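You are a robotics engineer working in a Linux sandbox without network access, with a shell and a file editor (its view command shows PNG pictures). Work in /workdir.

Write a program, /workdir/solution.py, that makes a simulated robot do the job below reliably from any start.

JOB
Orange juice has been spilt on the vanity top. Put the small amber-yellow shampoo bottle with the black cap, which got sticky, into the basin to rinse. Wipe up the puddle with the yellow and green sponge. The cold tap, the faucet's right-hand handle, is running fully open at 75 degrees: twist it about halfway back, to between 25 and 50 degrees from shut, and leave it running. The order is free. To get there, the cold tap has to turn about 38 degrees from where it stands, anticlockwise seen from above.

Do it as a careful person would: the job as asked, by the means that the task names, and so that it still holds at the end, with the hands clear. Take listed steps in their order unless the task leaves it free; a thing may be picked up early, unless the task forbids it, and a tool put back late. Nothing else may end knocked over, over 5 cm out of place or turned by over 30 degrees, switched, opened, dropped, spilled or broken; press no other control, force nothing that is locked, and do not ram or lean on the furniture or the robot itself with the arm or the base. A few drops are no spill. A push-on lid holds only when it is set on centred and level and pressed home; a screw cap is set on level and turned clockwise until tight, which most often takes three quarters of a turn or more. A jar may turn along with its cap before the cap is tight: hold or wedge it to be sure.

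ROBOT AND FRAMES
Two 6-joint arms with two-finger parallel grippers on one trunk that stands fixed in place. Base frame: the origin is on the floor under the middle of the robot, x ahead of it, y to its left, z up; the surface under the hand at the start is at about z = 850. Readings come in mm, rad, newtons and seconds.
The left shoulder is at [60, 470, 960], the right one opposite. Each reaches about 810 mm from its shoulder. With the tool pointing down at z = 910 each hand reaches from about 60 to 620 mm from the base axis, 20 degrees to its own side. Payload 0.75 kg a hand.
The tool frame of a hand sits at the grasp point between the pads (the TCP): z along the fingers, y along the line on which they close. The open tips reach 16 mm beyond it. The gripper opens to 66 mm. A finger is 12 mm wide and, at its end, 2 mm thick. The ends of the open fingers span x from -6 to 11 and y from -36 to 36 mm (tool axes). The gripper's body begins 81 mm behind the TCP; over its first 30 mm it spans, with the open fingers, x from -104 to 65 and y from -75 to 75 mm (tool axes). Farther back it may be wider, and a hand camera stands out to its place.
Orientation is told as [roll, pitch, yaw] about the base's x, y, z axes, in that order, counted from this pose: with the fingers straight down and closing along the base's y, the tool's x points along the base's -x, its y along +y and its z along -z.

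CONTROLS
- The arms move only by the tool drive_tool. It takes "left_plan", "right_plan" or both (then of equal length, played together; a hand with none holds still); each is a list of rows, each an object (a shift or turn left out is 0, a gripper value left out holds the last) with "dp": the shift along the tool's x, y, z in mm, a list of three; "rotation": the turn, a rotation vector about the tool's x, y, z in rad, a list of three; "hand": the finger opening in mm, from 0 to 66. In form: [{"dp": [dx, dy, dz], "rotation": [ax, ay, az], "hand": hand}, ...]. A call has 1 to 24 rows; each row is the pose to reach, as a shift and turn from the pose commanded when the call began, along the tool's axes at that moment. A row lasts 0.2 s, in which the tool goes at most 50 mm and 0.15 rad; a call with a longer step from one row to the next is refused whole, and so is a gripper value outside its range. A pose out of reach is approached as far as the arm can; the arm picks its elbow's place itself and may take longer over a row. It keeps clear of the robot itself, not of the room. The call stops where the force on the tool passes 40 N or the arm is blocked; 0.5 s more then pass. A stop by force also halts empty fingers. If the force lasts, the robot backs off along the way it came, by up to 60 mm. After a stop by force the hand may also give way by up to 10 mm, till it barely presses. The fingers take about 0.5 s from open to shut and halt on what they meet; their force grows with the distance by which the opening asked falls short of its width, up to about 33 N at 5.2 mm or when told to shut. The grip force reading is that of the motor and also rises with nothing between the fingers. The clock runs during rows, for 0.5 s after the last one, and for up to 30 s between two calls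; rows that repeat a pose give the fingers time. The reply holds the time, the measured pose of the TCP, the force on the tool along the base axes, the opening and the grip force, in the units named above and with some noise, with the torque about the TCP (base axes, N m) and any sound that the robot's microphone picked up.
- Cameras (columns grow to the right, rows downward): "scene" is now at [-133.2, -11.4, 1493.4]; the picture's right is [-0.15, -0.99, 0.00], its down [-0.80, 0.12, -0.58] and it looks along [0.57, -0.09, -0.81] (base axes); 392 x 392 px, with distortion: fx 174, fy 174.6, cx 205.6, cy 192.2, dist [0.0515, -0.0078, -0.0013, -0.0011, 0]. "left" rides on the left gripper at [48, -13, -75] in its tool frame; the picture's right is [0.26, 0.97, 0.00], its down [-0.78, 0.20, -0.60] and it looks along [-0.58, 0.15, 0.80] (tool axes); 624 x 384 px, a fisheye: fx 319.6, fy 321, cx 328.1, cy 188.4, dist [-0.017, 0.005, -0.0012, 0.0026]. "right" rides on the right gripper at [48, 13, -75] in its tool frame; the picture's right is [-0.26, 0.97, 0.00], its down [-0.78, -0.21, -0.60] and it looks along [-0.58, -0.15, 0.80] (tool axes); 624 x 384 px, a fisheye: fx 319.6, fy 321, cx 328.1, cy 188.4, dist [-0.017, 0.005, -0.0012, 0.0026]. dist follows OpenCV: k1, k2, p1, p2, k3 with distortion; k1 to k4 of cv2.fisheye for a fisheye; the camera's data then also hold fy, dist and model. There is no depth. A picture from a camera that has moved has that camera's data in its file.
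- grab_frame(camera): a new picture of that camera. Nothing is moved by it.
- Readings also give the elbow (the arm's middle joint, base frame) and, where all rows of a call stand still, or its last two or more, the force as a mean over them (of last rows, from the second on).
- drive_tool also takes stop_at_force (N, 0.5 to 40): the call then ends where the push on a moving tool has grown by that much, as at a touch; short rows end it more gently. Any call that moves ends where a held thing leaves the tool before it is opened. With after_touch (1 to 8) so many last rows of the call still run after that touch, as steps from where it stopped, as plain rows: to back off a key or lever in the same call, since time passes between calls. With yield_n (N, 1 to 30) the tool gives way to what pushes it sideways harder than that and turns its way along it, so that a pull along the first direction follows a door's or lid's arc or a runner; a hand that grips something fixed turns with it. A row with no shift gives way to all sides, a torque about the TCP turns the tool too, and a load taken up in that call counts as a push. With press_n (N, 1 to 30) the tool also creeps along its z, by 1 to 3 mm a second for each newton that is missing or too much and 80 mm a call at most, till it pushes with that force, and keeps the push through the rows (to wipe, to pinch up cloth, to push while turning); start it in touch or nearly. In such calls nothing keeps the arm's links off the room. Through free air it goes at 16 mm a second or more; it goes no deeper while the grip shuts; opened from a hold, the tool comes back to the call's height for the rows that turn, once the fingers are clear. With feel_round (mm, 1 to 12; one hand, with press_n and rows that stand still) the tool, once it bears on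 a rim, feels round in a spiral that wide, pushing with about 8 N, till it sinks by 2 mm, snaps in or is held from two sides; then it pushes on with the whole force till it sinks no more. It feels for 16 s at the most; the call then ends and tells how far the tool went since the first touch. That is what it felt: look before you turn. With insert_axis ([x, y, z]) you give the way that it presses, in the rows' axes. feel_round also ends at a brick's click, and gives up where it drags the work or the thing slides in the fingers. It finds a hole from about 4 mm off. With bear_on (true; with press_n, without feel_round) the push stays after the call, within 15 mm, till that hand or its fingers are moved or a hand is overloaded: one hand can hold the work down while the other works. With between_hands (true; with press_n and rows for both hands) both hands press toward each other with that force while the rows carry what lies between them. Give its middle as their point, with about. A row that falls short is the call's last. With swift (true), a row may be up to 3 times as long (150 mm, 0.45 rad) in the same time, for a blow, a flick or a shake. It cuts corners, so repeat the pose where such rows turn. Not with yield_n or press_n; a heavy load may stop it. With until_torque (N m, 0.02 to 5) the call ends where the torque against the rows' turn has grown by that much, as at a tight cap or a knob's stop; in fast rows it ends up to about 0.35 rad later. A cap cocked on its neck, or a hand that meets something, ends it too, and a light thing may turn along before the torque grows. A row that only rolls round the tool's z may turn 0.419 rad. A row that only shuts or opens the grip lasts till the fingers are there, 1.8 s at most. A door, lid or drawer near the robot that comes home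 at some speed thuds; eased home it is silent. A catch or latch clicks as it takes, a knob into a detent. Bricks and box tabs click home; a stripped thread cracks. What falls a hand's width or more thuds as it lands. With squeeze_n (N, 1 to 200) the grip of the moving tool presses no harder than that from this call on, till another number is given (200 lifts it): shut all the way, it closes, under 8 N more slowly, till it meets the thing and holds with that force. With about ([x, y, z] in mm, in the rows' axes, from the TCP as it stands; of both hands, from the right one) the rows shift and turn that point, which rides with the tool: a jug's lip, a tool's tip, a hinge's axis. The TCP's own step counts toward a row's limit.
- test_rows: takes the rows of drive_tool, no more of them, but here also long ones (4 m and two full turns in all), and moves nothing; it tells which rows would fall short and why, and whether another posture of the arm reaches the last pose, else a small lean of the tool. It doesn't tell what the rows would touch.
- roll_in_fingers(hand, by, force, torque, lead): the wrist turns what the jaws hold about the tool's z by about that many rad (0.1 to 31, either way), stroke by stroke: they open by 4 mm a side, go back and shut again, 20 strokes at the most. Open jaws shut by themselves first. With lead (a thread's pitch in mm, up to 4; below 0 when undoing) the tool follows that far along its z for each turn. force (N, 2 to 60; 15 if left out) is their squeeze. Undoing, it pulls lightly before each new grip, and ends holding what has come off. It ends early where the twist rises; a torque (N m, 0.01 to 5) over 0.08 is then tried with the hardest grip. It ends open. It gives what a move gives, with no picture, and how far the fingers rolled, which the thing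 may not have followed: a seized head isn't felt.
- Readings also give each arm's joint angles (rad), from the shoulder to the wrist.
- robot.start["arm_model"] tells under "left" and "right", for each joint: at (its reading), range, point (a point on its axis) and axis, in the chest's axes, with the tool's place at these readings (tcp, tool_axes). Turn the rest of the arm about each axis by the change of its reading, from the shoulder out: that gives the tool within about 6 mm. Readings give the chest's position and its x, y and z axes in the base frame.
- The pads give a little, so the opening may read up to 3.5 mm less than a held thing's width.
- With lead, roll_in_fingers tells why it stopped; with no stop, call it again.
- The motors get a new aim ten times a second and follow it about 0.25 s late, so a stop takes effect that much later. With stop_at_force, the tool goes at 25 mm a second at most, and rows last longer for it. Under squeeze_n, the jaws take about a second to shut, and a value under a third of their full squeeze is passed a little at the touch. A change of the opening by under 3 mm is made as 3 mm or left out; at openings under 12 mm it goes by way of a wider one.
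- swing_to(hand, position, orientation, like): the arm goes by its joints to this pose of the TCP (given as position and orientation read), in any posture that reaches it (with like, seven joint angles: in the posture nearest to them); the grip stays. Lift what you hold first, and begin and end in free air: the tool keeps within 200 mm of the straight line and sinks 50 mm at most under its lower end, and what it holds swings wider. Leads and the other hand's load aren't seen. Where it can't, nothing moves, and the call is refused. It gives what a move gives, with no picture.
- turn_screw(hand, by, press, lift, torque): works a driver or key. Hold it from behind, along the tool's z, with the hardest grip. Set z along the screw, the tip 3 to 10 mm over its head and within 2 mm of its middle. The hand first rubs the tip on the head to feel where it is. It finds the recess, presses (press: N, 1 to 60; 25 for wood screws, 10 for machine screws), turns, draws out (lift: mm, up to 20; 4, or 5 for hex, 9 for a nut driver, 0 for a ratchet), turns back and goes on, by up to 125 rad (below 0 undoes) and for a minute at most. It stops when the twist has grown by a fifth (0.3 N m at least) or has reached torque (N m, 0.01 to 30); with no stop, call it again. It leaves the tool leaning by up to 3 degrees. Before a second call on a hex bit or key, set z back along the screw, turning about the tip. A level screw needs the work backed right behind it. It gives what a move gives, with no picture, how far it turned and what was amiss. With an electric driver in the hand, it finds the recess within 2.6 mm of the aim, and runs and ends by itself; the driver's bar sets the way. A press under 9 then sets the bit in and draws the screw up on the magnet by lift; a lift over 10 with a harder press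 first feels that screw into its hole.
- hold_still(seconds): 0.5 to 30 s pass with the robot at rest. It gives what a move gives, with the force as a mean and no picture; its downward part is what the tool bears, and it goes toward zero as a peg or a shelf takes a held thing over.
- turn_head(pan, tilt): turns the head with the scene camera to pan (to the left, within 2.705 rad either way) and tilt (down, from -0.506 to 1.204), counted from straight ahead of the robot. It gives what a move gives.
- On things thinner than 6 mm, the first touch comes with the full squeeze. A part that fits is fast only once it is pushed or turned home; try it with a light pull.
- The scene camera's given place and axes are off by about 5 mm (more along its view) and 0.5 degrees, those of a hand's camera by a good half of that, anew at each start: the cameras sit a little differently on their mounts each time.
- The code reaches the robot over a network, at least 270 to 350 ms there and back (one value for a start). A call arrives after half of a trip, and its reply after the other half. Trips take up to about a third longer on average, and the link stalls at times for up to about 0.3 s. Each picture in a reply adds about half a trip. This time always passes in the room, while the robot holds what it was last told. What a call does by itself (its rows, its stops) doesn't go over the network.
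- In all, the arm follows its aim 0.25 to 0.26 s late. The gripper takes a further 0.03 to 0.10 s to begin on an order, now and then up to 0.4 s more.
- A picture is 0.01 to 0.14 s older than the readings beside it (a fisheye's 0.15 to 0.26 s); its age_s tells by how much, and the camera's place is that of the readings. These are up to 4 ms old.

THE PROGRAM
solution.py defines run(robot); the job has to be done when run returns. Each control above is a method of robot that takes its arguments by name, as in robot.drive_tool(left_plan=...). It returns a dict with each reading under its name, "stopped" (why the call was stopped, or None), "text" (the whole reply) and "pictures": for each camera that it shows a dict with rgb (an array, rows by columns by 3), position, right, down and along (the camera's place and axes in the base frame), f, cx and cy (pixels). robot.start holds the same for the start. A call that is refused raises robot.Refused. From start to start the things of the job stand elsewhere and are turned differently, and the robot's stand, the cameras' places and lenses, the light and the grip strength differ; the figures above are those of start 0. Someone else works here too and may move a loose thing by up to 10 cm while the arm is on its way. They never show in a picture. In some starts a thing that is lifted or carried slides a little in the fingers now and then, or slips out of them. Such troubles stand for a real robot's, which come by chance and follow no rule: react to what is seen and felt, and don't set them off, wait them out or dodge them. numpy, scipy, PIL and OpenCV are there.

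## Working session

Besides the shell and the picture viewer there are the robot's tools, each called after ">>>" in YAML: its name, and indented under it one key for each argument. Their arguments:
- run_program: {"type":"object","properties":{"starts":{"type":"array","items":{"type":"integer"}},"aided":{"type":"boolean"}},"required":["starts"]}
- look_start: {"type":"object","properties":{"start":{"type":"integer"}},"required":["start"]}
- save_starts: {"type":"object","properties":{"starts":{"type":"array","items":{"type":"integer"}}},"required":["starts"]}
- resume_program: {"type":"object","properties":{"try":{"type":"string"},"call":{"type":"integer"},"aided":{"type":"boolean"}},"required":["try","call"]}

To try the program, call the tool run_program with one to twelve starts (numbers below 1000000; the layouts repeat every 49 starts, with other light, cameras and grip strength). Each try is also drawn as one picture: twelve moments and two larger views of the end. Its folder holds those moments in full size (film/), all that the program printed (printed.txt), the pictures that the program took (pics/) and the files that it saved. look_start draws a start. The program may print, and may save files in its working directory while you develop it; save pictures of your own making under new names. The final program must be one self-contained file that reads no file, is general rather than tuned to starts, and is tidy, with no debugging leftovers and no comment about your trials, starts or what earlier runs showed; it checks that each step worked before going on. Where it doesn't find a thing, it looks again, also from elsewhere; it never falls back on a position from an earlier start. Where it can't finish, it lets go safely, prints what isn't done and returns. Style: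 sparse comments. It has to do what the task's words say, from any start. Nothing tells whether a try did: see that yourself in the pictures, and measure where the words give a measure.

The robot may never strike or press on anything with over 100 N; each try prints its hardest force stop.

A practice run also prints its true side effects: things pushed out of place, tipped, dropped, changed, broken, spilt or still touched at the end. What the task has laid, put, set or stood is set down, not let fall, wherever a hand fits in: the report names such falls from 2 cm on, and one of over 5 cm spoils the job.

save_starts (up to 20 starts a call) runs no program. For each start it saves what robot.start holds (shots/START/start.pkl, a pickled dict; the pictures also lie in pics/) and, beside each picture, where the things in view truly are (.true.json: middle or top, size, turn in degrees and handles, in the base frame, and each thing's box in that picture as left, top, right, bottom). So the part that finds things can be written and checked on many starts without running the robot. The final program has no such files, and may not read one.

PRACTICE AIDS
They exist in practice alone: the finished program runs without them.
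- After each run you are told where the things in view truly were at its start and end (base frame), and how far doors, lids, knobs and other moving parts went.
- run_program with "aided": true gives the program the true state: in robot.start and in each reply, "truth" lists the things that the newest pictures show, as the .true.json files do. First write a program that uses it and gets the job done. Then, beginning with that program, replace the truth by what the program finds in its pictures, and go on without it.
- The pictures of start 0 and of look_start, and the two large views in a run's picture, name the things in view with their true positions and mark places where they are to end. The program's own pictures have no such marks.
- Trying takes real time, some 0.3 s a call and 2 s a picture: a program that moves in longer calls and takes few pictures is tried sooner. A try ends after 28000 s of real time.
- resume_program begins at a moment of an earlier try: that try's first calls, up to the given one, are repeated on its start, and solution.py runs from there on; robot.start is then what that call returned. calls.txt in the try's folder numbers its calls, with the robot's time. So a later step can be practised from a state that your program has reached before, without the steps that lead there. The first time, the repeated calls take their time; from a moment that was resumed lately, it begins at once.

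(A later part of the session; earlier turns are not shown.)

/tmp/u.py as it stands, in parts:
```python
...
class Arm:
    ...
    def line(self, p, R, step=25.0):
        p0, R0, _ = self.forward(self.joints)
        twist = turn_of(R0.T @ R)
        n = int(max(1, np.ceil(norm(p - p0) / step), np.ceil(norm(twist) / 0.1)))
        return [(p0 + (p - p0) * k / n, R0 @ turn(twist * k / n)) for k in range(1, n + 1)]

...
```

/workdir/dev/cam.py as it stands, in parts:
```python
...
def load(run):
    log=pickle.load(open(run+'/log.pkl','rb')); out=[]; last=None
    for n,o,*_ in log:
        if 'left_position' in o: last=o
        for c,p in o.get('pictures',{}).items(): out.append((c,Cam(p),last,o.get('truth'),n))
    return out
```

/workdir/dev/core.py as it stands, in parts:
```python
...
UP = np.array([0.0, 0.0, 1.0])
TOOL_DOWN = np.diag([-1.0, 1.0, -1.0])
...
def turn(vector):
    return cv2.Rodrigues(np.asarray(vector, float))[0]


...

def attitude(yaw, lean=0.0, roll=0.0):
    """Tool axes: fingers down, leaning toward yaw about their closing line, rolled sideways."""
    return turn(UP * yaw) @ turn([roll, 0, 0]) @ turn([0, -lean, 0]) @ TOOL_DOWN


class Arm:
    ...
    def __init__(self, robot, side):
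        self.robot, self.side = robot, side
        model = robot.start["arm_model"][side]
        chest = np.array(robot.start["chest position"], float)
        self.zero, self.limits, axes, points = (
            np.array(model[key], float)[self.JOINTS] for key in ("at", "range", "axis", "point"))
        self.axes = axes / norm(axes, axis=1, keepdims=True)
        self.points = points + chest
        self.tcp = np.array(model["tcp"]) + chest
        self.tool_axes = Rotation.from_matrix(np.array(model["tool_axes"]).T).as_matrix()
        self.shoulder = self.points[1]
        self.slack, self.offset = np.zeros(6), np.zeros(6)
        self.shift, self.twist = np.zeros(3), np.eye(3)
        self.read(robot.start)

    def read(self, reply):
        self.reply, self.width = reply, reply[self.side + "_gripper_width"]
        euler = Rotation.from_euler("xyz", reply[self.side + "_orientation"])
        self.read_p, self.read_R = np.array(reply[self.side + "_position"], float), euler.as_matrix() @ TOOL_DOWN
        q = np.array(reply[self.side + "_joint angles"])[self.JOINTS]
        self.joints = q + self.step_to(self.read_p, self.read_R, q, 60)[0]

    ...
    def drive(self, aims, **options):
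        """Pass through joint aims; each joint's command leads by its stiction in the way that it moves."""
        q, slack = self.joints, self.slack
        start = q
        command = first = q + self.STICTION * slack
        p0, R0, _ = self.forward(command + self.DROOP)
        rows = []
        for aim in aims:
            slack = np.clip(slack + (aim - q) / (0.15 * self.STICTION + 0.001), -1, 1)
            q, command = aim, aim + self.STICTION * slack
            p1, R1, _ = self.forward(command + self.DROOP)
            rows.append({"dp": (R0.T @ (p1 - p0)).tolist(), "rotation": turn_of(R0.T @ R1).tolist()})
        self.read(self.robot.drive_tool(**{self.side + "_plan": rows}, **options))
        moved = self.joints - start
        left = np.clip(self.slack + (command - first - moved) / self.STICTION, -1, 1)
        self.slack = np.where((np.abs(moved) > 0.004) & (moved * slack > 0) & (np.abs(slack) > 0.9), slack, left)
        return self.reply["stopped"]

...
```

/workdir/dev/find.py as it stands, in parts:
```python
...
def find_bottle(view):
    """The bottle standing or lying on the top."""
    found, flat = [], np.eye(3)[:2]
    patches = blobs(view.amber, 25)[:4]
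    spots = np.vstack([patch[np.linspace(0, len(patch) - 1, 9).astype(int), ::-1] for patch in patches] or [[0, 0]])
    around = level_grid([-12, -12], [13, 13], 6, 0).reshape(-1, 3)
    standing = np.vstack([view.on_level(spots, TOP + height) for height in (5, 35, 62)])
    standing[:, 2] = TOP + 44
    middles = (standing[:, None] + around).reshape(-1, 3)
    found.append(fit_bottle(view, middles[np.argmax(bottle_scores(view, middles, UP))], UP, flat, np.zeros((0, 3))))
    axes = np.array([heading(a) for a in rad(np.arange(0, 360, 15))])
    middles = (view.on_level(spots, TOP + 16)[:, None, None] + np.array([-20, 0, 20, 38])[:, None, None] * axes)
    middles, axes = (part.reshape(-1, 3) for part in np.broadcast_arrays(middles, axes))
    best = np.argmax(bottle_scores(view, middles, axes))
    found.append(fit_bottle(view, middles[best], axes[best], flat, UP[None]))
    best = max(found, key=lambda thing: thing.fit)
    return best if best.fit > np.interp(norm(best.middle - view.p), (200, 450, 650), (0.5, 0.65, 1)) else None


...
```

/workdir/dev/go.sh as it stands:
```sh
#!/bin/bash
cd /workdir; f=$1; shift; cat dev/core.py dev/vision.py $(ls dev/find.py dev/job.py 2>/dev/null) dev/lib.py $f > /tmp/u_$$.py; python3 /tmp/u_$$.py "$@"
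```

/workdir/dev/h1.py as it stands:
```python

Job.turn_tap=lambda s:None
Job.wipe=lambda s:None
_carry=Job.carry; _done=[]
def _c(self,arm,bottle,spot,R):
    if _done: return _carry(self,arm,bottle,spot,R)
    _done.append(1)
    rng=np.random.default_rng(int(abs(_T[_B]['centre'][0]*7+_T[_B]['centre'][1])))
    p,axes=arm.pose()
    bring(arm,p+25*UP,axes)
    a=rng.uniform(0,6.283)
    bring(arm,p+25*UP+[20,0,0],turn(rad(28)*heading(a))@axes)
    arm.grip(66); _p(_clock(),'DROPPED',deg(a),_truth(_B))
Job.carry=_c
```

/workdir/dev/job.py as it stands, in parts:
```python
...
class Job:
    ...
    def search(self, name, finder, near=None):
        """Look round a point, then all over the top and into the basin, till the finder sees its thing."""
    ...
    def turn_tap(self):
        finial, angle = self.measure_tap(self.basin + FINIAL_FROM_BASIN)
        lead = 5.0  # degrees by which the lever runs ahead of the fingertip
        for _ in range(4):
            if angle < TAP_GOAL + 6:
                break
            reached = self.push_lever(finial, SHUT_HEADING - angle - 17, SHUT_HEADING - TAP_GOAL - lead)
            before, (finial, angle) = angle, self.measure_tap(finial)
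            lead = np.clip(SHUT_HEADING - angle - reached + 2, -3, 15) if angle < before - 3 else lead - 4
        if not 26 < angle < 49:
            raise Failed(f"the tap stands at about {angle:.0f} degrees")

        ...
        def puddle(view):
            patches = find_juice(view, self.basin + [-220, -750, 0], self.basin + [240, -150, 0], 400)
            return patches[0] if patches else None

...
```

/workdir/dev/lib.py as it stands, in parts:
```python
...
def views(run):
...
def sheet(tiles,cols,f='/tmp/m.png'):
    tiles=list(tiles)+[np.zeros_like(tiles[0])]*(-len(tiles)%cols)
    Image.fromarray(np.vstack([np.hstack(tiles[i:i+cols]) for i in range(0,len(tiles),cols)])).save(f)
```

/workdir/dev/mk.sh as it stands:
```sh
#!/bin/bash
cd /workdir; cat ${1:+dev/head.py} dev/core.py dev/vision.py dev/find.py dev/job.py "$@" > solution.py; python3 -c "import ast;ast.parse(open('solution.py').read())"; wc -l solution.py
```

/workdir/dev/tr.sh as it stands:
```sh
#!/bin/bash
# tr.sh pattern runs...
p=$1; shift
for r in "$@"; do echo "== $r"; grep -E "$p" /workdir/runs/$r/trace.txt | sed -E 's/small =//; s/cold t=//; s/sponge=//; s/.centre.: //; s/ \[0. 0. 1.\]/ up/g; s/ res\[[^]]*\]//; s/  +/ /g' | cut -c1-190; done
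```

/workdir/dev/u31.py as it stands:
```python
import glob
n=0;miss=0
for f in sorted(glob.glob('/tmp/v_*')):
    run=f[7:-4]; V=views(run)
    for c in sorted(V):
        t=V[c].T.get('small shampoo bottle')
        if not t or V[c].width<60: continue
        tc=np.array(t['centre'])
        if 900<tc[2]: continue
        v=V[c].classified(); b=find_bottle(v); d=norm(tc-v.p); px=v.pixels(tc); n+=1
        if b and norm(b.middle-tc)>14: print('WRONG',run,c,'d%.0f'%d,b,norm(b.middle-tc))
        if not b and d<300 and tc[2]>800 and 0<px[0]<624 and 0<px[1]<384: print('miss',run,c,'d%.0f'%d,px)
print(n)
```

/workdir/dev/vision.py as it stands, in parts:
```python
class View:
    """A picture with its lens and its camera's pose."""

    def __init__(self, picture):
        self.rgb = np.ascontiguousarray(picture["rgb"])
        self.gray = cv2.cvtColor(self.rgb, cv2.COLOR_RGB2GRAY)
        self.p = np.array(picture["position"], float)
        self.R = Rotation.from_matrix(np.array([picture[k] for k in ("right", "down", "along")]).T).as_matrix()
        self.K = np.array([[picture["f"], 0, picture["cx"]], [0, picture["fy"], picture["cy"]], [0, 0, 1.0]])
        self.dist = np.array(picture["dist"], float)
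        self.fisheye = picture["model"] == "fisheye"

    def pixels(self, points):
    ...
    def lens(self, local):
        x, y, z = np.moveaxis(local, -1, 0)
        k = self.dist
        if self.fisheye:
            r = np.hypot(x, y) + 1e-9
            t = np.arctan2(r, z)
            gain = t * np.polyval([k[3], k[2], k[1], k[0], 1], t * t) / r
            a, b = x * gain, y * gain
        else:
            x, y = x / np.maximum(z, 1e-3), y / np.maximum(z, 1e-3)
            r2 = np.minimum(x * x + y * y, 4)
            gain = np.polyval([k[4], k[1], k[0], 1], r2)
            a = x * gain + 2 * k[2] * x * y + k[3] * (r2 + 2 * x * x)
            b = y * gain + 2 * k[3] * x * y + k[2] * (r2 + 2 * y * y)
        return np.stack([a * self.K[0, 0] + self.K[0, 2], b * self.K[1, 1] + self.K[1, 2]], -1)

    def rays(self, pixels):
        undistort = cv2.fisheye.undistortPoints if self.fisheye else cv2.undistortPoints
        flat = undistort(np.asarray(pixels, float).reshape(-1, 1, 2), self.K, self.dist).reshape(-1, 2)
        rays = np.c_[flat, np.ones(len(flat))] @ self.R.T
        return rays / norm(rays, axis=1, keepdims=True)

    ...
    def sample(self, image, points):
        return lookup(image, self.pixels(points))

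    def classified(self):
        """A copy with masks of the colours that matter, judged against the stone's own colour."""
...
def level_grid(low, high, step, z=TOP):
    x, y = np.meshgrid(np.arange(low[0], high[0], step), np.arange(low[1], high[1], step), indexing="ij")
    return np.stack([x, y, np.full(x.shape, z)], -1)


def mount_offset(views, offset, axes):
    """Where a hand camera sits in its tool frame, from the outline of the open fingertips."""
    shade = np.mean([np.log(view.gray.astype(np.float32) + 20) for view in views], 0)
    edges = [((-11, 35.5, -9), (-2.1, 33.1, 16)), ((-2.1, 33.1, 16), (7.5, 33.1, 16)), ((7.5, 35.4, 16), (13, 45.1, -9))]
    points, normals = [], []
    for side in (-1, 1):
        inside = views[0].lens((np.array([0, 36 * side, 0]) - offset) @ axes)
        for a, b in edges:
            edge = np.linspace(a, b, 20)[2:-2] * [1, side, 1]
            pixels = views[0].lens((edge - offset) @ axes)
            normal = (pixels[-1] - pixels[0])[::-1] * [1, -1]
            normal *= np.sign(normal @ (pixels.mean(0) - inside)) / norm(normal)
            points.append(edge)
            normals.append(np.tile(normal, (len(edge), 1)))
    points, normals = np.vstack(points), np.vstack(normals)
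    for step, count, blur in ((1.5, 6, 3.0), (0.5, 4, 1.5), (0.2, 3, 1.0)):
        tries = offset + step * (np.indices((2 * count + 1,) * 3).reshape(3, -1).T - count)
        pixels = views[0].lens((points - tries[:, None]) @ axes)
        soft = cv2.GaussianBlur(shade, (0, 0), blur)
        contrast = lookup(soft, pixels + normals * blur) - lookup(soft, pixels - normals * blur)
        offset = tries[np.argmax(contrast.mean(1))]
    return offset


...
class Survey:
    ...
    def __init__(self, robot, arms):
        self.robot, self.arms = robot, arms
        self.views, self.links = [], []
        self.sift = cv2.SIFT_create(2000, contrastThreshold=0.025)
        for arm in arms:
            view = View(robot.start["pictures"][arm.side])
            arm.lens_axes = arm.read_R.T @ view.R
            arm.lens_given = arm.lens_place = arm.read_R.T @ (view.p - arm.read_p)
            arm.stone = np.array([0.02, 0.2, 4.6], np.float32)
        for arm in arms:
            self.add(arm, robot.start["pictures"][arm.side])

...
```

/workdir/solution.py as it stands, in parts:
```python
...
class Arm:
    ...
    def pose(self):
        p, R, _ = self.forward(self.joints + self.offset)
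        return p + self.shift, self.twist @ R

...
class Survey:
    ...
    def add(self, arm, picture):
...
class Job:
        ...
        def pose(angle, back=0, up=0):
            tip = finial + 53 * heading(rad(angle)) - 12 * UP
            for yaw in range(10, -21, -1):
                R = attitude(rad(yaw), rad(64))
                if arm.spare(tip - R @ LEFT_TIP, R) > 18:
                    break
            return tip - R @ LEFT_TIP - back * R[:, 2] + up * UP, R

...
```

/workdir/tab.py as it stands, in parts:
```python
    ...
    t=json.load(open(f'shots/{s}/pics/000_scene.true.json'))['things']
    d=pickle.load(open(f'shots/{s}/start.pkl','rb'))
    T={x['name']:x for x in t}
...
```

View /tmp/m.png

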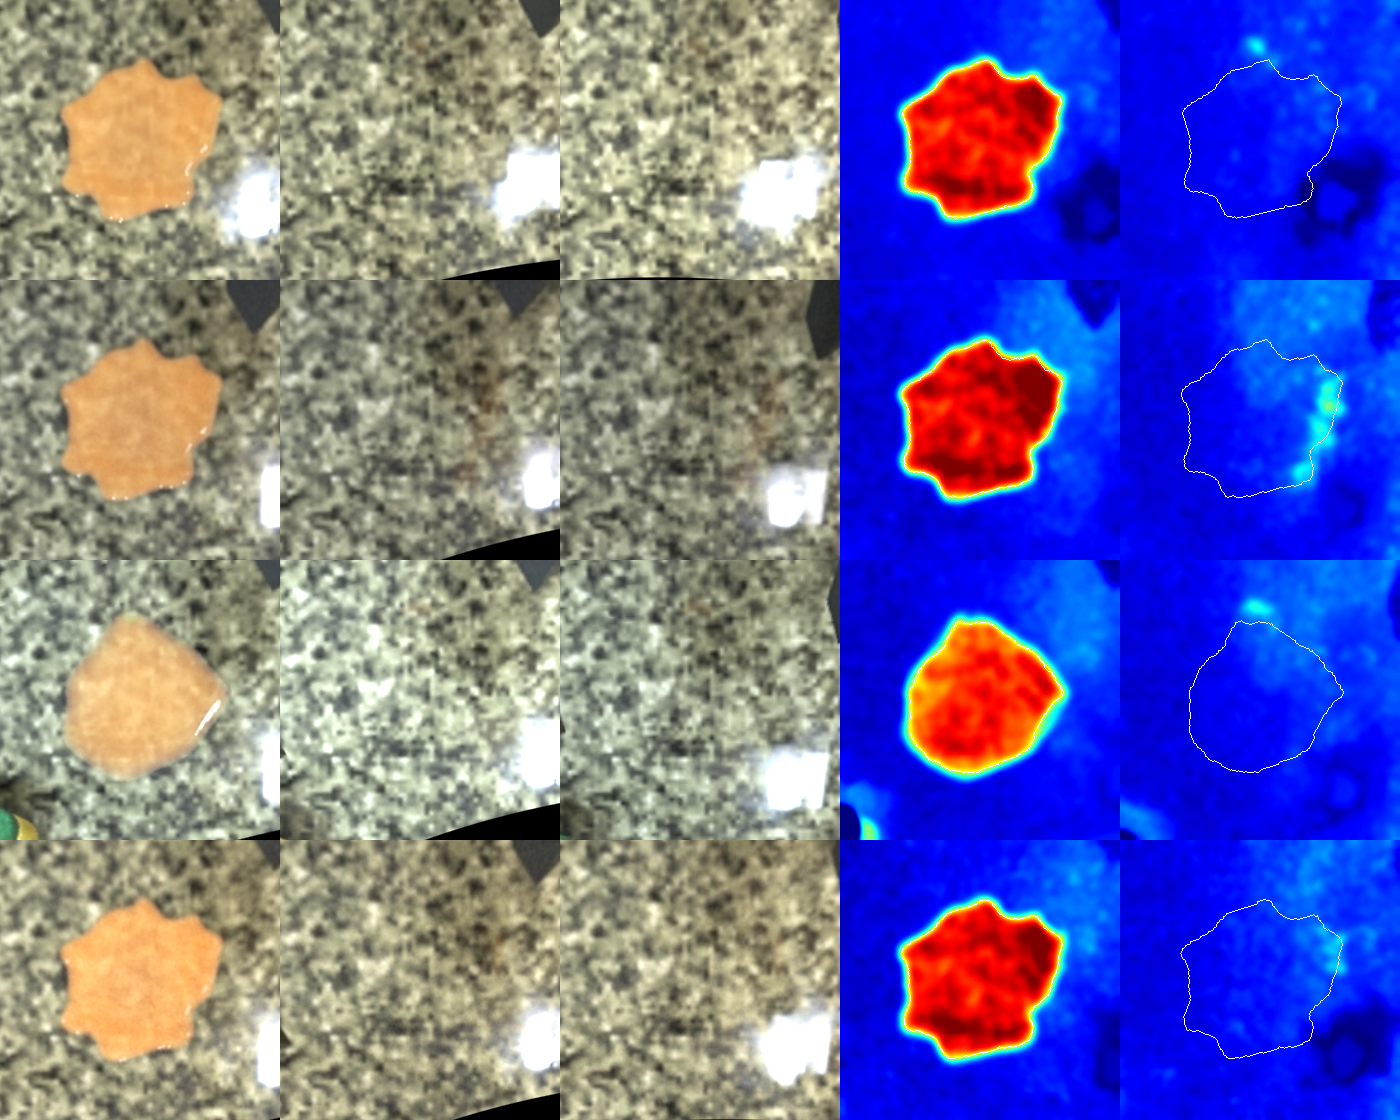

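```bash
cd /workdir && cat > dev/u32.py <<'EOF'
import re
tiles=[]
for run in sys.argv[1:]:
    V=views(run); tr=open(f'runs/{run}/trace.txt').read()
    m=re.search(r'\[\s*(\d+) +[\d.]+\] search \(puddle.*~\[([^\]]*)\]',tr); c0=int(m[1]); mid=np.array(m[2].split(),float)
    g=level_grid(mid-100,mid+100,1)[:200,:200][::-1,::-1]
    j0=V[c0].classified(); J=j0.sample(j0.juice,g)>0.5
    cont=cv2.findContours(J.astype(np.uint8),cv2.RETR_EXTERNAL,cv2.CHAIN_APPROX_NONE)[0]
    for c in [c for c in sorted(V) if c>c0]:
        v=V[c].classified(); im=v.sample(v.rgb,g).astype(np.float32)
        im=im*np.exp(-np.array([v.stone[0],0,-v.stone[1]]))*1.3; gr=im.mean(2,keepdims=True); im=np.clip(gr+2.5*cv2.GaussianBlur(im-gr,(0,0),1),0,255).astype(np.uint8).copy()
        cv2.drawContours(im,cont,-1,(0,255,255)); cv2.putText(im,f'{run[-2:]} {c}',(2,12),0,0.4,(255,255,0)); tiles.append(im)
    tiles+=[tiles[0]*0]*(-len(tiles)%8)
sheet(tiles,8)
EOF
dev/go.sh dev/u32.py 024_start16 022_start12; dev/tr.sh hover 024_start16
```

```text
== 024_start16
[115 207.2] hover ([432.1 -28.5 850. ]) -> T([431.4 -31.2 850. ] [ 0.97 -0.24 0. ] 0.92) {[434.0, -32.0, 866.0], 'top_z': 882.0}
[122 218.6] hover ([499.1 -82.3 850. ]) -> T([496.8 -90.8 850. ] [ 0.92 -0.39 0. ] 0.91) {[500.0, -92.0, 866.0], 'top_z': 882.0}
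[129 230.8] hover ([ 620.2 -112.2 850. ]) -> T([ 616.5 -120.3 850. ] [ 0.86 -0.51 0. ] 0.94) {[620.0, -121.0, 866.0], 'top_z': 882.0}
[136 243.2] hover ([496.4 -93.2 850. ]) -> T([491.4 -96.1 850. ] [ 0.93 -0.36 0. ] 0.87) {[494.0, -97.0, 866.0], 'top_z': 882.0}
[144 256.5] hover ([ 614.8 -134.1 850. ]) -> T([ 610.7 -140.8 850. ] [ 0.86 -0.51 0. ] 0.94) {[614.0, -142.0, 866.0], 'top_z': 882.0}
[152 269.6] hover ([ 491. -115.1 850. ]) -> T([ 489. -119.9 850. ] [ 0.93 -0.37 0. ] 0.91) {[492.0, -121.0, 866.0], 'top_z': 882.0}
[159 281.8] hover ([ 609.4 -156. 850. ]) -> T([ 607.4 -166.5 850. ] [ 0.85 -0.52 0. ] 0.91) {[611.0, -168.0, 866.0], 'top_z': 882.0}
[167 295.1] hover ([ 485.6 -137. 850. ]) -> T([ 478.8 -138.4 850. ] [ 0.93 -0.37 0. ] 0.85) {[482.0, -140.0, 866.0], 'top_z': 882.0}
[174 307.4] hover ([ 604. -177.9 850. ]) -> T([ 603.3 -185.3 850. ] [ 0.85 -0.53 0. ] 0.92) {[607.0, -187.0, 866.0], 'top_z': 882.0}
[181 319.4] hover ([ 480.2 -158.9 850. ]) -> T([ 474.4 -160.1 850. ] [ 0.92 -0.39 0. ] 0.86) {[477.0, -162.0, 866.0], 'top_z': 882.0}
[188 331.9] hover ([ 601.3 -188.8 850. ]) -> T([ 600.8 -198. 850. ] [ 0.84 -0.55 0. ] 0.91) {[604.0, -200.0, 866.0], 'top_z': 882.0}
[196 345.0] hover ([ 516.1 -114.6 850. ]) -> T([ 505. -113.3 850. ] [ 0.94 -0.35 0. ] 0.88) {[508.0, -115.0, 866.0], 'top_z': 882.0}
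[204 357.5] hover ([431.4 -31.2 850. ]) -> T([421.6 -32.6 850. ] [ 0.99 -0.15 0. ] 0.84) {[424.0, -34.0, 866.0], 'top_z': 882.0}
```

View /tmp/m.png

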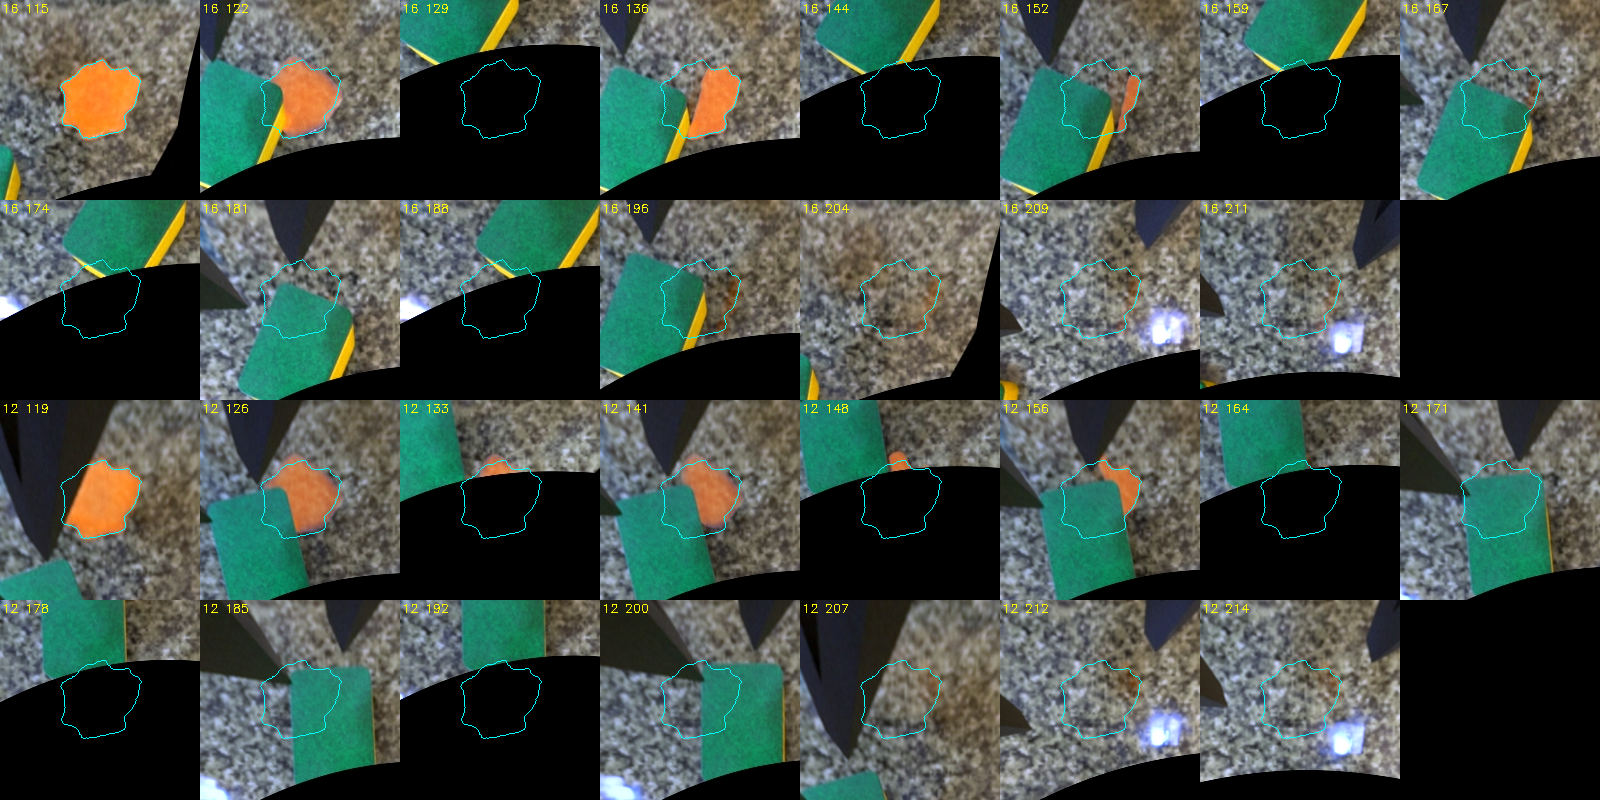

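```bash
cd /workdir && sed -i 's/if angle < TAP_GOAL + 6:/if angle < TAP_GOAL + 5:/' dev/job.py && grep -v 'Job.turn_tap=' dev/h1.py > dev/h2.py && cat >> dev/h2.py <<'EOF'
_pl=Job.push_lever; _n=[]
def _push(self,finial,start,end):
    _n.append(1)
    return _pl(self,finial,start,end-(9 if len(_n)==1 else 0))
Job.push_lever=_push
EOF
dev/mk.sh dev/trace.py dev/h2.py
```

```text
1056 solution.py
```

>>> run_program:
  starts: [15,22,23,26]
  aided: true

```text
start 15: the program ran to its end; ended at 227 s after 129 calls; force stops 0; side effects: sponge was laid on the spill, not wiped over it; picture: runs/025_start15/film.png
truly, at the start (base frame, mm): small shampoo bottle middle [463.0, -150.0, 893.0], turned -87.0 degrees; basin top [513.0, 270.0, 682.0], turned -90.0 degrees; sponge middle [412.0, -44.0, 866.0]; cold tap middle [720.0, 210.0, 915.0], turned to 75.0 degrees (shut 0.0, open 75.0); lid middle [463.0, -150.0, 932.0], turned -87.0 degrees; sanitiser pump middle [763.0, 62.0, 1059.0], slid to -0.0 (shut 0.0, open 13.0)
truly, at the end (base frame, mm): small shampoo bottle middle [495.0, 331.0, 698.0], turned -1.0 degrees; basin top [513.0, 270.0, 682.0], turned -90.0 degrees; sponge middle [412.0, -44.0, 866.0]; cold tap middle [730.0, 196.0, 915.0], turned to 35.7 degrees (shut 0.0, open 75.0); lid middle [495.0, 370.0, 697.0], turned -1.0 degrees; drain stopper middle [513.0, 270.0, 694.0], slid to 0.0 (shut 0.0, open 10.0); hot tap middle [745.0, 354.0, 915.0], turned to 0.0 degrees (shut 0.0, open 75.0)
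truly, parts that move: cold tap turns from 0 (shut) to 75 (open) degrees: 75 at the start, 35.7 to 75 on the way, 35.7 at the end; sanitiser pump slides from 0 (shut) to 13 (open) mm: -0 at the start, -0 to -0 on the way, -0 at the end; drain stopper slides from 0 (shut) to 10 (open) mm: 0 at the start, 0 to 0 on the way, 0 at the end; drain knob slides from 0 (shut) to 30 (open) mm: -0 at the start, -0 to -0 on the way, -0 at the end; hot tap turns from 0 (shut) to 75 (open) degrees: 0 at the start, 0 to 0 on the way, 0 at the end
[129 227.3] END cpu 34

start 22: the program ran to its end; ended at 218 s after 125 calls; force stops 0; side effects: sponge was laid on the spill, not wiped over it; picture: runs/025_start22/film.png
truly, at the start (base frame, mm): small shampoo bottle middle [345.0, -163.0, 893.0], turned -1.0 degrees; basin top [513.0, 270.0, 682.0], turned -90.0 degrees; sponge middle [542.0, -33.0, 866.0]; cold tap middle [720.0, 210.0, 915.0], turned to 75.0 degrees (shut 0.0, open 75.0); lid middle [345.0, -163.0, 932.0], turned -1.0 degrees; drain stopper middle [513.0, 270.0, 694.0], slid to 0.0 (shut 0.0, open 10.0); sanitiser pump middle [763.0, 62.0, 1059.0], slid to -0.0 (shut 0.0, open 13.0)
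truly, at the end (base frame, mm): small shampoo bottle middle [495.0, 337.0, 698.0], turned -178.0 degrees; basin top [513.0, 270.0, 682.0], turned -90.0 degrees; sponge middle [542.0, -33.0, 866.0]; cold tap middle [729.0, 197.0, 915.0], turned to 38.9 degrees (shut 0.0, open 75.0); lid middle [496.0, 297.0, 697.0], turned -178.0 degrees; drain stopper middle [513.0, 270.0, 694.0], slid to 0.0 (shut 0.0, open 10.0); hot tap middle [745.0, 354.0, 915.0], turned to 0.0 degrees (shut 0.0, open 75.0)
truly, parts that move: cold tap turns from 0 (shut) to 75 (open) degrees: 75 at the start, 38.9 to 75 on the way, 38.9 at the end; drain stopper slides from 0 (shut) to 10 (open) mm: 0 at the start, 0 to 0 on the way, 0 at the end; sanitiser pump slides from 0 (shut) to 13 (open) mm: -0 at the start, -0 to -0 on the way, -0 at the end; drain knob slides from 0 (shut) to 30 (open) mm: -0 at the start, -0 to -0 on the way, -0 at the end; hot tap turns from 0 (shut) to 75 (open) degrees: 0 at the start, 0 to 0 on the way, 0 at the end
[125 217.9] END cpu 31

start 23: the program ran to its end; ended at 217 s after 126 calls; force stops 0; side effects: sponge was laid on the spill, not wiped over it; picture: runs/025_start23/film.png
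truly, at the start (base frame, mm): small shampoo bottle middle [389.0, -205.0, 893.0], turned 86.0 degrees; basin top [513.0, 270.0, 682.0], turned -90.0 degrees; sponge middle [354.0, -40.0, 866.0]; cold tap middle [720.0, 210.0, 915.0], turned to 75.0 degrees (shut 0.0, open 75.0); lid middle [389.0, -205.0, 932.0], turned 86.0 degrees
truly, at the end (base frame, mm): small shampoo bottle middle [497.0, 335.0, 698.0], turned 180.0 degrees; basin top [513.0, 270.0, 682.0], turned -90.0 degrees; sponge middle [354.0, -40.0, 866.0]; cold tap middle [729.0, 197.0, 915.0], turned to 39.0 degrees (shut 0.0, open 75.0); lid middle [497.0, 296.0, 697.0], turned 180.0 degrees; drain stopper middle [513.0, 270.0, 694.0], slid to 0.0 (shut 0.0, open 10.0); hot tap middle [745.0, 354.0, 915.0], turned to 0.0 degrees (shut 0.0, open 75.0)
truly, parts that move: cold tap turns from 0 (shut) to 75 (open) degrees: 75 at the start, 39 to 75 on the way, 39 at the end; drain stopper slides from 0 (shut) to 10 (open) mm: 0 at the start, 0 to 0 on the way, 0 at the end; sanitiser pump slides from 0 (shut) to 13 (open) mm: -0 at the start, -0 to -0 on the way, -0 at the end; drain knob slides from 0 (shut) to 30 (open) mm: -0 at the start, -0 to -0 on the way, -0 at the end; hot tap turns from 0 (shut) to 75 (open) degrees: 0 at the start, 0 to 0 on the way, 0 at the end
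[126 217.3] END cpu 34

start 26: the program ran to its end; ended at 227 s after 133 calls; force stops 0; side effects: sponge was laid on the spill, not wiped over it; picture: runs/025_start26/film.png
truly, at the start (base frame, mm): small shampoo bottle middle [425.0, -136.0, 893.0], turned -158.0 degrees; basin top [513.0, 270.0, 682.0], turned -90.0 degrees; sponge middle [430.0, -33.0, 866.0]; cold tap middle [720.0, 210.0, 915.0], turned to 75.0 degrees (shut 0.0, open 75.0); lid middle [425.0, -136.0, 932.0], turned -158.0 degrees; drain stopper middle [513.0, 270.0, 694.0], slid to 0.0 (shut 0.0, open 10.0)
truly, at the end (base frame, mm): small shampoo bottle middle [491.0, 332.0, 698.0], turned 180.0 degrees; basin top [513.0, 270.0, 682.0], turned -90.0 degrees; sponge middle [430.0, -33.0, 866.0]; cold tap middle [728.0, 197.0, 915.0], turned to 40.4 degrees (shut 0.0, open 75.0); lid middle [491.0, 371.0, 698.0], turned 180.0 degrees; drain stopper middle [513.0, 270.0, 694.0], slid to 0.0 (shut 0.0, open 10.0); hot tap middle [745.0, 354.0, 915.0], turned to 0.0 degrees (shut 0.0, open 75.0)
truly, parts that move: cold tap turns from 0 (shut) to 75 (open) degrees: 75 at the start, 40.4 to 75 on the way, 40.4 at the end; drain stopper slides from 0 (shut) to 10 (open) mm: 0 at the start, 0 to 0 on the way, 0 at the end; sanitiser pump slides from 0 (shut) to 13 (open) mm: -0 at the start, -0 to -0 on the way, -0 at the end; drain knob slides from 0 (shut) to 30 (open) mm: -0 at the start, -0 to -0 on the way, -0 at the end; hot tap turns from 0 (shut) to 75 (open) degrees: 0 at the start, 0 to 0 on the way, 0 at the end
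[133 226.6] END cpu 34
```

```bash
cd /workdir; dev/tr.sh 'measure_tap|push_lever|DROP|pick|search|lowered|STOP|SLID' 025_start15 025_start22 025_start23 025_start26
```

```text
== 025_start15
[ 15 27.6] measure_tap ([736. 211. 927.]) -> ([739.5 215.5 927. ] 73.0) {[720.0, 210.0, 915.0], 'now': 75.0}
[ 25 44.9] push_lever ([739.5 215.5 927. ] 180.0 217.0) -> 218.5 
[ 32 56.0] measure_tap ([739.5 215.5 927. ]) -> ([740. 215. 927.] 48.5) {[726.0, 199.0, 915.0], 'now': 47.0}
[ 46 76.7] push_lever ([740. 215. 927.] 204.5 226.0) -> 227.4 
[ 53 87.2] measure_tap ([740. 215. 927.]) -> ([740. 216. 927.] 34.0) {[730.0, 196.0, 915.0], 'now': 35.7}
[ 56 96.5] search (bottle [ 463.3 -151.7 894. ]) -> T([ 462.2 -150.1 894. ] up 0.78) {[463.0, -150.0, 893.0], 'tilt': 0}
[ 61 108.6] pick (R T([ 462.2 -150.1 894. ] up 0.78) 20) -> (T([ 462.2 -149.5 894. ] up 0.86) True) {[463.0, -149.0, 893.0], 'tilt': 0}
[ 64 114.0] DROPPED 188.94588978597267 {[507.0, -121.0, 866.0], 'tilt': 90}
[ 72 130.4] pick (R T([ 514.2 -116.4 866. ] [-0.15 0.99 0. ] 0.91) 12) -> (T([ 513.8 -115.6 866. ] [-0.15 0.99 0. ] 0.85) True) {[519.0, -117.0, 866.0], 'tilt': 90}
[ 93 160.3] lowered [ 1.3 2.7 -0.8] [3.7, 9.3, 18.1] w 29.0 {[320.0, 82.0, 866.0], 'tilt': 90}
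[106 188.0] pick (L T([322.6 84.1 866. ] [-0.58 0.81 0. ] 0.81) 0) -> (T([321.1 86.2 866. ] [-0.56 0.83 0. ] 0.87) True) {[325.0, 86.0, 866.0], 'tilt': 91}
[123 212.1] lowered [ 3.6 -1.1 -0.8] [-24.5, 8.1, 28.6] w 29.0 {[494.0, 330.0, 698.0], 'tilt': 91}
== 025_start22
[ 15 27.2] measure_tap ([740. 207. 927.]) -> ([738.5 205. 927. ] 75.5) {[720.0, 210.0, 915.0], 'now': 75.0}
[ 29 48.8] push_lever ([738.5 205. 927. ] 177.5 217.0) -> 217.7 
[ 36 60.2] measure_tap ([738.5 205. 927. ]) -> ([738. 206. 927.] 46.0) {[727.0, 198.0, 915.0], 'now': 44.4}
[ 46 75.9] push_lever ([738. 206. 927.] 207.0 222.7) -> 223.7 
[ 53 86.8] measure_tap ([738. 206. 927.]) -> ([739. 207. 927.] 39.5) {[729.0, 197.0, 915.0], 'now': 38.9}
[ 56 95.6] search (bottle [ 339. -165.3 894. ]) -> T([ 339.5 -163.8 894. ] up 0.84) {[345.0, -163.0, 893.0], 'tilt': 0}
[ 60 105.2] pick (R T([ 339.5 -163.8 894. ] up 0.84) 20) -> (T([ 339.1 -163.6 894. ] up 0.92) True) {[345.0, -163.0, 893.0], 'tilt': 1}
[ 63 110.2] DROPPED 77.01574416640982 {[395.0, -134.0, 866.0], 'tilt': 90}
[ 71 126.5] pick (R T([ 391.2 -136.4 866. ] [ 1. -0.04 0. ] 0.91) 12) -> (T([ 390.3 -136.5 866. ] [ 1. -0.02 0. ] 0.86) True) {[395.0, -133.0, 866.0], 'tilt': 90}
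[ 89 151.9] lowered [ 1.3 1.2 -1.5] [5.5, 10.7, 11.9] w 29.6 {[320.0, 78.0, 866.0], 'tilt': 90}
[103 179.1] pick (L T([319.7 76.7 866. ] [0.95 0.32 0. ] 0.85) 0) -> (T([318.8 76.4 866. ] [0.95 0.32 0. ] 0.90) True) {[320.0, 78.0, 866.0], 'tilt': 90}
[119 204.1] lowered [ 2.5 -2.1 -4.2] [-13.5, 1.2, 15.8] w 29.6 {[495.0, 337.0, 698.0], 'tilt': 90}
== 025_start23
[ 15 26.0] measure_tap ([732. 211. 927.]) -> ([733. 221. 927.] 72.0) {[720.0, 210.0, 915.0], 'now': 75.0}
[ 25 42.4] push_lever ([733. 221. 927.] 181.0 217.0) -> 216.9 
[ 32 52.6] measure_tap ([733. 221. 927.]) -> ([733. 219.5 927. ] 49.0) {[726.0, 199.0, 915.0], 'now': 47.8}
[ 46 72.2] push_lever ([733. 219.5 927. ] 204.0 224.9) -> 225.8 
[ 53 83.3] measure_tap ([733. 219.5 927. ]) -> ([734.5 219.5 927. ] 39.5) {[729.0, 197.0, 915.0], 'now': 39.0}
[ 56 91.7] search (bottle [ 387.9 -204. 894. ]) -> T([ 388. -201.9 894. ] up 0.94) {[389.0, -205.0, 893.0], 'tilt': 0}
[ 60 101.8] pick (R T([ 388. -201.9 894. ] up 0.94) 20) -> (T([ 387.7 -202.7 894. ] up 0.94) True) {[391.0, -206.0, 894.0], 'tilt': 1}
[ 63 107.0] DROPPED 283.8299241211875 {[358.0, -204.0, 866.0], 'tilt': 90}
[ 68 114.6] search (bottle [ 411.4 -199.6 911.3]) -> T([ 370.8 -198.2 866. ] [0.98 0.21 0. ] 0.61) {[358.0, -203.0, 866.0], 'tilt': 90}
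[ 74 127.6] pick (R T([ 370.8 -198.2 866. ] [0.98 0.21 0. ] 0.61) 16) -> (T([ 352.4 -200.9 866. ] [-0.98 -0.19 0. ] 0.86) True) {[359.0, -201.0, 866.0], 'tilt': 90}
[ 92 152.4] lowered [ 1. 2.3 -0.1] [4.7, 11.1, 16.2] w 29.6 {[319.0, 97.0, 866.0], 'tilt': 90}
[104 180.8] pick (L T([311.1 97.4 866. ] [-0.81 -0.58 0. ] 0.83) 0) -> (T([310. 96. 866.] [-0.83 -0.56 0. ] 0.83) True) {[318.0, 98.0, 866.0], 'tilt': 90}
[120 202.8] lowered [ 5.4 -0.1 -2.4] [-14.9, 2.3, 17.9] w 28.9 {[495.0, 335.0, 698.0], 'tilt': 90}
== 025_start26
[ 15 26.6] measure_tap ([740. 211. 927.]) -> ([741. 217.5 927. ] 74.5) {[720.0, 210.0, 915.0], 'now': 75.0}
[ 26 44.9] push_lever ([741. 217.5 927. ] 178.5 217.0) -> 217.3 
[ 33 55.6] measure_tap ([741. 217.5 927. ]) -> ([741. 217.5 927. ] 49.0) {[725.0, 200.0, 915.0], 'now': 48.6}
[ 47 76.0] push_lever ([741. 217.5 927. ] 204.0 225.3) -> 226.0 
[ 54 86.8] measure_tap ([741. 217.5 927. ]) -> ([740.5 217. 927. ] 40.5) {[728.0, 197.0, 915.0], 'now': 40.4}
[ 57 95.6] search (bottle [ 428.7 -137.7 894. ]) -> T([ 427.7 -134. 894. ] up 0.86) {[425.0, -136.0, 893.0], 'tilt': 0}
[ 61 105.5] pick (R T([ 427.7 -134. 894. ] up 0.86) 20) -> (T([ 427.3 -133.9 894. ] up 0.93) True) {[425.0, -135.0, 893.0], 'tilt': 0}
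[ 64 111.0] DROPPED 252.93367047254992 {[424.0, -173.0, 866.0], 'tilt': 90}
[ 69 118.2] search (bottle [ 449.7 -129. 916.8]) -> T([ 443.2 -207.1 866. ] [ 1. -0.07 0. ] 0.63) {[424.0, -206.0, 866.0], 'tilt': 90}
[ 76 133.4] pick (R T([ 443.2 -207.1 866. ] [ 1. -0.07 0. ] 0.63) 14) -> (T([ 424.7 -204.7 866. ] [-1. 0. 0.] 0.90) True) {[425.0, -205.0, 866.0], 'tilt': 90}
[ 95 158.9] lowered [ 1.4 0.8 -0.5] [-7.8, -17.5, 9.3] w 29.5 {[319.0, 80.0, 866.0], 'tilt': 90}
[110 187.3] pick (L T([321.8 70.8 866. ] [-0.87 -0.5 0. ] 0.91) 0) -> (T([322.6 71.9 866. ] [-0.88 -0.48 0. ] 0.92) True) {[323.0, 73.0, 866.0], 'tilt': 90}
[127 212.4] lowered [ 3.7 -0. -4. ] [-14.6, 6.4, 22.9] w 27.4 {[498.0, 332.0, 698.0], 'tilt': 90}
```

```bash
cd /workdir && python3 - <<'EOF'
s=open('dev/core.py').read()
s='"""Turn the cold tap halfway down, put the shampoo bottle into the basin and wipe up the juice."""\n\n'+s
s=s.replace("        left = np.clip(self.slack + (command","        rest = np.clip(self.slack + (command").replace("(np.abs(slack) > 0.9), slack, left)","(np.abs(slack) > 0.9), slack, rest)")
open('dev/core.py','w').write(s)
s=open('dev/find.py').read()
old="""    spots = np.vstack([patch[np.linspace(0, len(patch) - 1, 9).astype(int), ::-1] for patch in patches] or [[0, 0]])
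"""
new="""    if not patches:
        return None
    spots = np.vstack([patch[np.linspace(0, len(patch) - 1, 9).astype(int), ::-1] for patch in patches])
"""
assert old in s; open('dev/find.py','w').write(s.replace(old,new))
s=open('dev/core.py').read()
old='''def attitude(yaw, lean=0.0, roll=0.0):
    """Tool axes: fingers down, leaning toward yaw about their closing line, rolled sideways."""
    return turn(UP * yaw) @ turn([roll, 0, 0]) @ turn([0, -lean, 0]) @ TOOL_DOWN
'''
new='''def attitude(yaw, lean=0.0):
    """Tool axes: fingers down, leaning toward yaw about their closing line."""
    return turn(UP * yaw) @ turn([0, -lean, 0]) @ TOOL_DOWN
'''
assert old in s; open('dev/core.py','w').write(s.replace(old,new))
EOF
dev/mk.sh; grep -n "attitude(" solution.py; awk 'length>120{print FILENAME": "FNR": "length}' solution.py
python3 - <<'EOF'
import ast,re,collections
src=open('/workdir/solution.py').read(); t=ast.parse(src)
words=collections.Counter(re.findall(r'[A-Za-z_]\w*',src))
names=set()
for n in ast.walk(t):
    if isinstance(n,(ast.FunctionDef,ast.ClassDef)): names.add(n.name)
    if isinstance(n,ast.Name) and isinstance(n.ctx,ast.Store): names.add(n.id)
    if isinstance(n,ast.Attribute) and isinstance(n.ctx,ast.Store): names.add(n.attr)
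    if isinstance(n,ast.arg): names.add(n.arg)
print('once:',[n for n in names if words[n]==1])
for f in ast.walk(t):
    if isinstance(f,ast.FunctionDef):
        st={n.id for n in ast.walk(f) if isinstance(n,ast.Name) and isinstance(n.ctx,ast.Store)}|{a.arg for a in f.args.args}; ld={n.id for n in ast.walk(f) if isinstance(n,ast.Name) and isinstance(n.ctx,ast.Load)}
        if st-ld-{'_','self'}: print(f.name,st-ld)
EOF
grep -n "#\|truth\|open(" solution.py
```

```text
959 solution.py
36:def attitude(yaw, lean=0.0):
604:        R = attitude(bearing(point - arm.shoulder) + rad(swing), rad(lean))
668:        travel(arm, p, attitude(rad(-10 * SIGN[arm.side])))
675:        R = attitude(outward, rad(lean))
678:    R = turn(rad(lean) * heading(outward - np.pi / 2)) @ attitude(yaw)
715:            move(arm, np.array([x, y, TOP + 205]), attitude(rad(yaw)))
749:                R = attitude(rad(yaw), rad(64))
858:                self.carry(arm, bottle, spot, attitude(rad(-90)) if arm is left else swing @ arm.pose()[1])
896:                R = attitude(bearing(point - arm.shoulder), lean)
solution.py: 249: 121
once: ['limits', 'run']
770:        lead = 5.0  # degrees by which the lever runs ahead of the fingertip
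781:        # Only from above the bowl can a bottle that stands in front of it not pass for one inside.
```

```bash
cd /workdir && python3 - <<'EOF'
import pickle,collections
print(collections.Counter((c,p.get('model'),p['rgb'].shape) for s in range(30) for c,p in pickle.load(open(f'shots/{s}/start.pkl','rb'))['pictures'].items()))
s=open('dev/core.py').read()
old="""        self.zero, self.limits, axes, points = (
            np.array(model[key], float)[self.JOINTS] for key in ("at", "range", "axis", "point"))
"""
new="""        self.zero, axes, points = (np.array(model[key], float)[self.JOINTS] for key in ("at", "axis", "point"))
"""
assert old in s; open('dev/core.py','w').write(s.replace(old,new))
s=open('dev/vision.py').read()
old="""    edges = [((-11, 35.5, -9), (-2.1, 33.1, 16)), ((-2.1, 33.1, 16), (7.5, 33.1, 16)), ((7.5, 35.4, 16), (13, 45.1, -9))]
"""
new="""    edges = [((-11, 35.5, -9), (-2.1, 33.1, 16)),
             ((-2.1, 33.1, 16), (7.5, 33.1, 16)),
             ((7.5, 35.4, 16), (13, 45.1, -9))]
"""
assert old in s; open('dev/vision.py','w').write(s.replace(old,new))
EOF
```

```text
Counter({('scene', 'radial', (392, 392, 3)): 30, ('right', 'fisheye', (384, 624, 3)): 30, ('left', 'fisheye', (384, 624, 3)): 30})
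```

```bash
cd /workdir && python3 - <<'EOF'
s=open('dev/vision.py').read()
a=s.index("        k = self.dist\n"); b=s.index("        rays = np.c_[flat")
new='''        r = np.hypot(x, y) + 1e-9
        angle = np.arctan2(r, z)
        gain = angle * np.polyval(np.r_[self.dist[::-1], 1], angle ** 2) / r
        return np.stack([x * gain * self.K[0, 0] + self.K[0, 2], y * gain * self.K[1, 1] + self.K[1, 2]], -1)

    def rays(self, pixels):
        pixels = np.asarray(pixels, float).reshape(-1, 1, 2)
        flat = cv2.fisheye.undistortPoints(pixels, self.K, self.dist).reshape(-1, 2)
'''
s=s[:a]+new+s[b:]
s=s.replace('''        self.fisheye = picture["model"] == "fisheye"\n''','').replace('"""A picture with its lens and its camera\'s pose."""','"""A hand camera\'s picture with its fisheye lens and its pose."""')
open('dev/vision.py','w').write(s)
EOF
dev/mk.sh; sed -n 148,205p solution.py; dev/go.sh dev/u31.py; rm /tmp/v_024_start6.pkl; dev/go.sh dev/u23.py 024_start6
```

```text
950 solution.py
        self.read(self.robot.drive_tool(**{self.side + "_plan": [{"hand": float(width)}] * 2}, **options))


class View:
    """A hand camera's picture with its fisheye lens and its pose."""

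    def __init__(self, picture):
        self.rgb = np.ascontiguousarray(picture["rgb"])
        self.gray = cv2.cvtColor(self.rgb, cv2.COLOR_RGB2GRAY)
        self.p = np.array(picture["position"], float)
        self.R = Rotation.from_matrix(np.array([picture[k] for k in ("right", "down", "along")]).T).as_matrix()
        self.K = np.array([[picture["f"], 0, picture["cx"]], [0, picture["fy"], picture["cy"]], [0, 0, 1.0]])
        self.dist = np.array(picture["dist"], float)

    def pixels(self, points):
        return self.lens((np.asarray(points, float) - self.p) @ self.R)

    def lens(self, local):
        x, y, z = np.moveaxis(local, -1, 0)
        r = np.hypot(x, y) + 1e-9
        angle = np.arctan2(r, z)
        gain = angle * np.polyval(np.r_[self.dist[::-1], 1], angle ** 2) / r
        return np.stack([x * gain * self.K[0, 0] + self.K[0, 2], y * gain * self.K[1, 1] + self.K[1, 2]], -1)

    def rays(self, pixels):
        pixels = np.asarray(pixels, float).reshape(-1, 1, 2)
        flat = cv2.fisheye.undistortPoints(pixels, self.K, self.dist).reshape(-1, 2)
        rays = np.c_[flat, np.ones(len(flat))] @ self.R.T
        return rays / norm(rays, axis=1, keepdims=True)

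    def on_level(self, pixels, z):
        rays = self.rays(pixels)
        return self.p + rays * ((z - self.p[2]) / np.minimum(rays[:, 2:], -1e-3))

    def sample(self, image, points):
        return lookup(image, self.pixels(points))

    def classified(self):
        """A copy with masks of the colours that matter, judged against the stone's own colour."""
        view = copy(self)
        red, warm, light = np.moveaxis(tint(cv2.GaussianBlur(self.rgb, (0, 0), 1)) - self.stone, -1, 0)
        view.red, view.warm, view.light = red, warm, light
        view.green = mask((red < -0.2) & (warm > -0.16))
        yellow = (warm > 0.42) & (red > 0) & (red < 0.15 + 0.35 * warm)
        patches = cv2.connectedComponents(cv2.dilate(np.uint8(yellow + view.green), np.ones((9, 9))))[1]
        by_sponge = np.isin(patches, patches[view.green > 0])
        view.amber = mask(yellow & ((red > 0.07 + 0.16 * warm) | ~by_sponge))
        view.tan = mask((red + warm > -0.05) & (red > 0.06))
        view.juice = mask((red > 0.16) & (warm > 0) & (warm < 0.45) & (light > -0.15))
        view.white = mask((warm < -0.04) & (red > -0.2) & (light > 0.2), 5)
        view.body = np.maximum(view.amber, mask((light > -0.1) & (warm < 0.42)) * 0.8)
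        view.lit_body = np.maximum(view.amber, mask(cv2.GaussianBlur(light, (0, 0), 2) > 0.4, 5))
        view.cap = mask((light < 0.15) & (red > 0.04 + 0.3 * warm) & (warm < 0.3))
        shade = mask((cv2.GaussianBlur(light, (0, 0), 1.5) < -0.6) & (view.green + view.amber == 0), 13)
        view.clear = cv2.erode(1 - shade, np.ones((9, 9)), borderValue=0)
        return view


WRONG 021_start10 4 d396 Thing(middle=array([ 368.2, -126. ,  866. ]), axis=array([ 0.3, -1. ,  0. ]), fit=np.float32(0.76547813)) 44.81861287360068
miss 021_start10 6 d257 [458.8   7.8]
miss 022_start12 -1 d286 [202.5 157.9]
WRONG 023_start15 8 d374 Thing(middle=array([ 470. , -183.7,  866. ]), axis=array([ 0.2, -1. ,  0. ]), fit=np.float32(0.71557724)) 43.76252457877181
miss 023_start16 26 d222 [405.6  13.7]
miss 023_start19 2 d266 [432.  100.7]
miss 023_start19 21 d183 [182.2   1.8]
444
024_start6 103 mean red in puddle 0.274 max 0.33 share>0.06 1.00
024_start6 204 mean red in puddle 0.007 max 0.10 share>0.06 0.00
```

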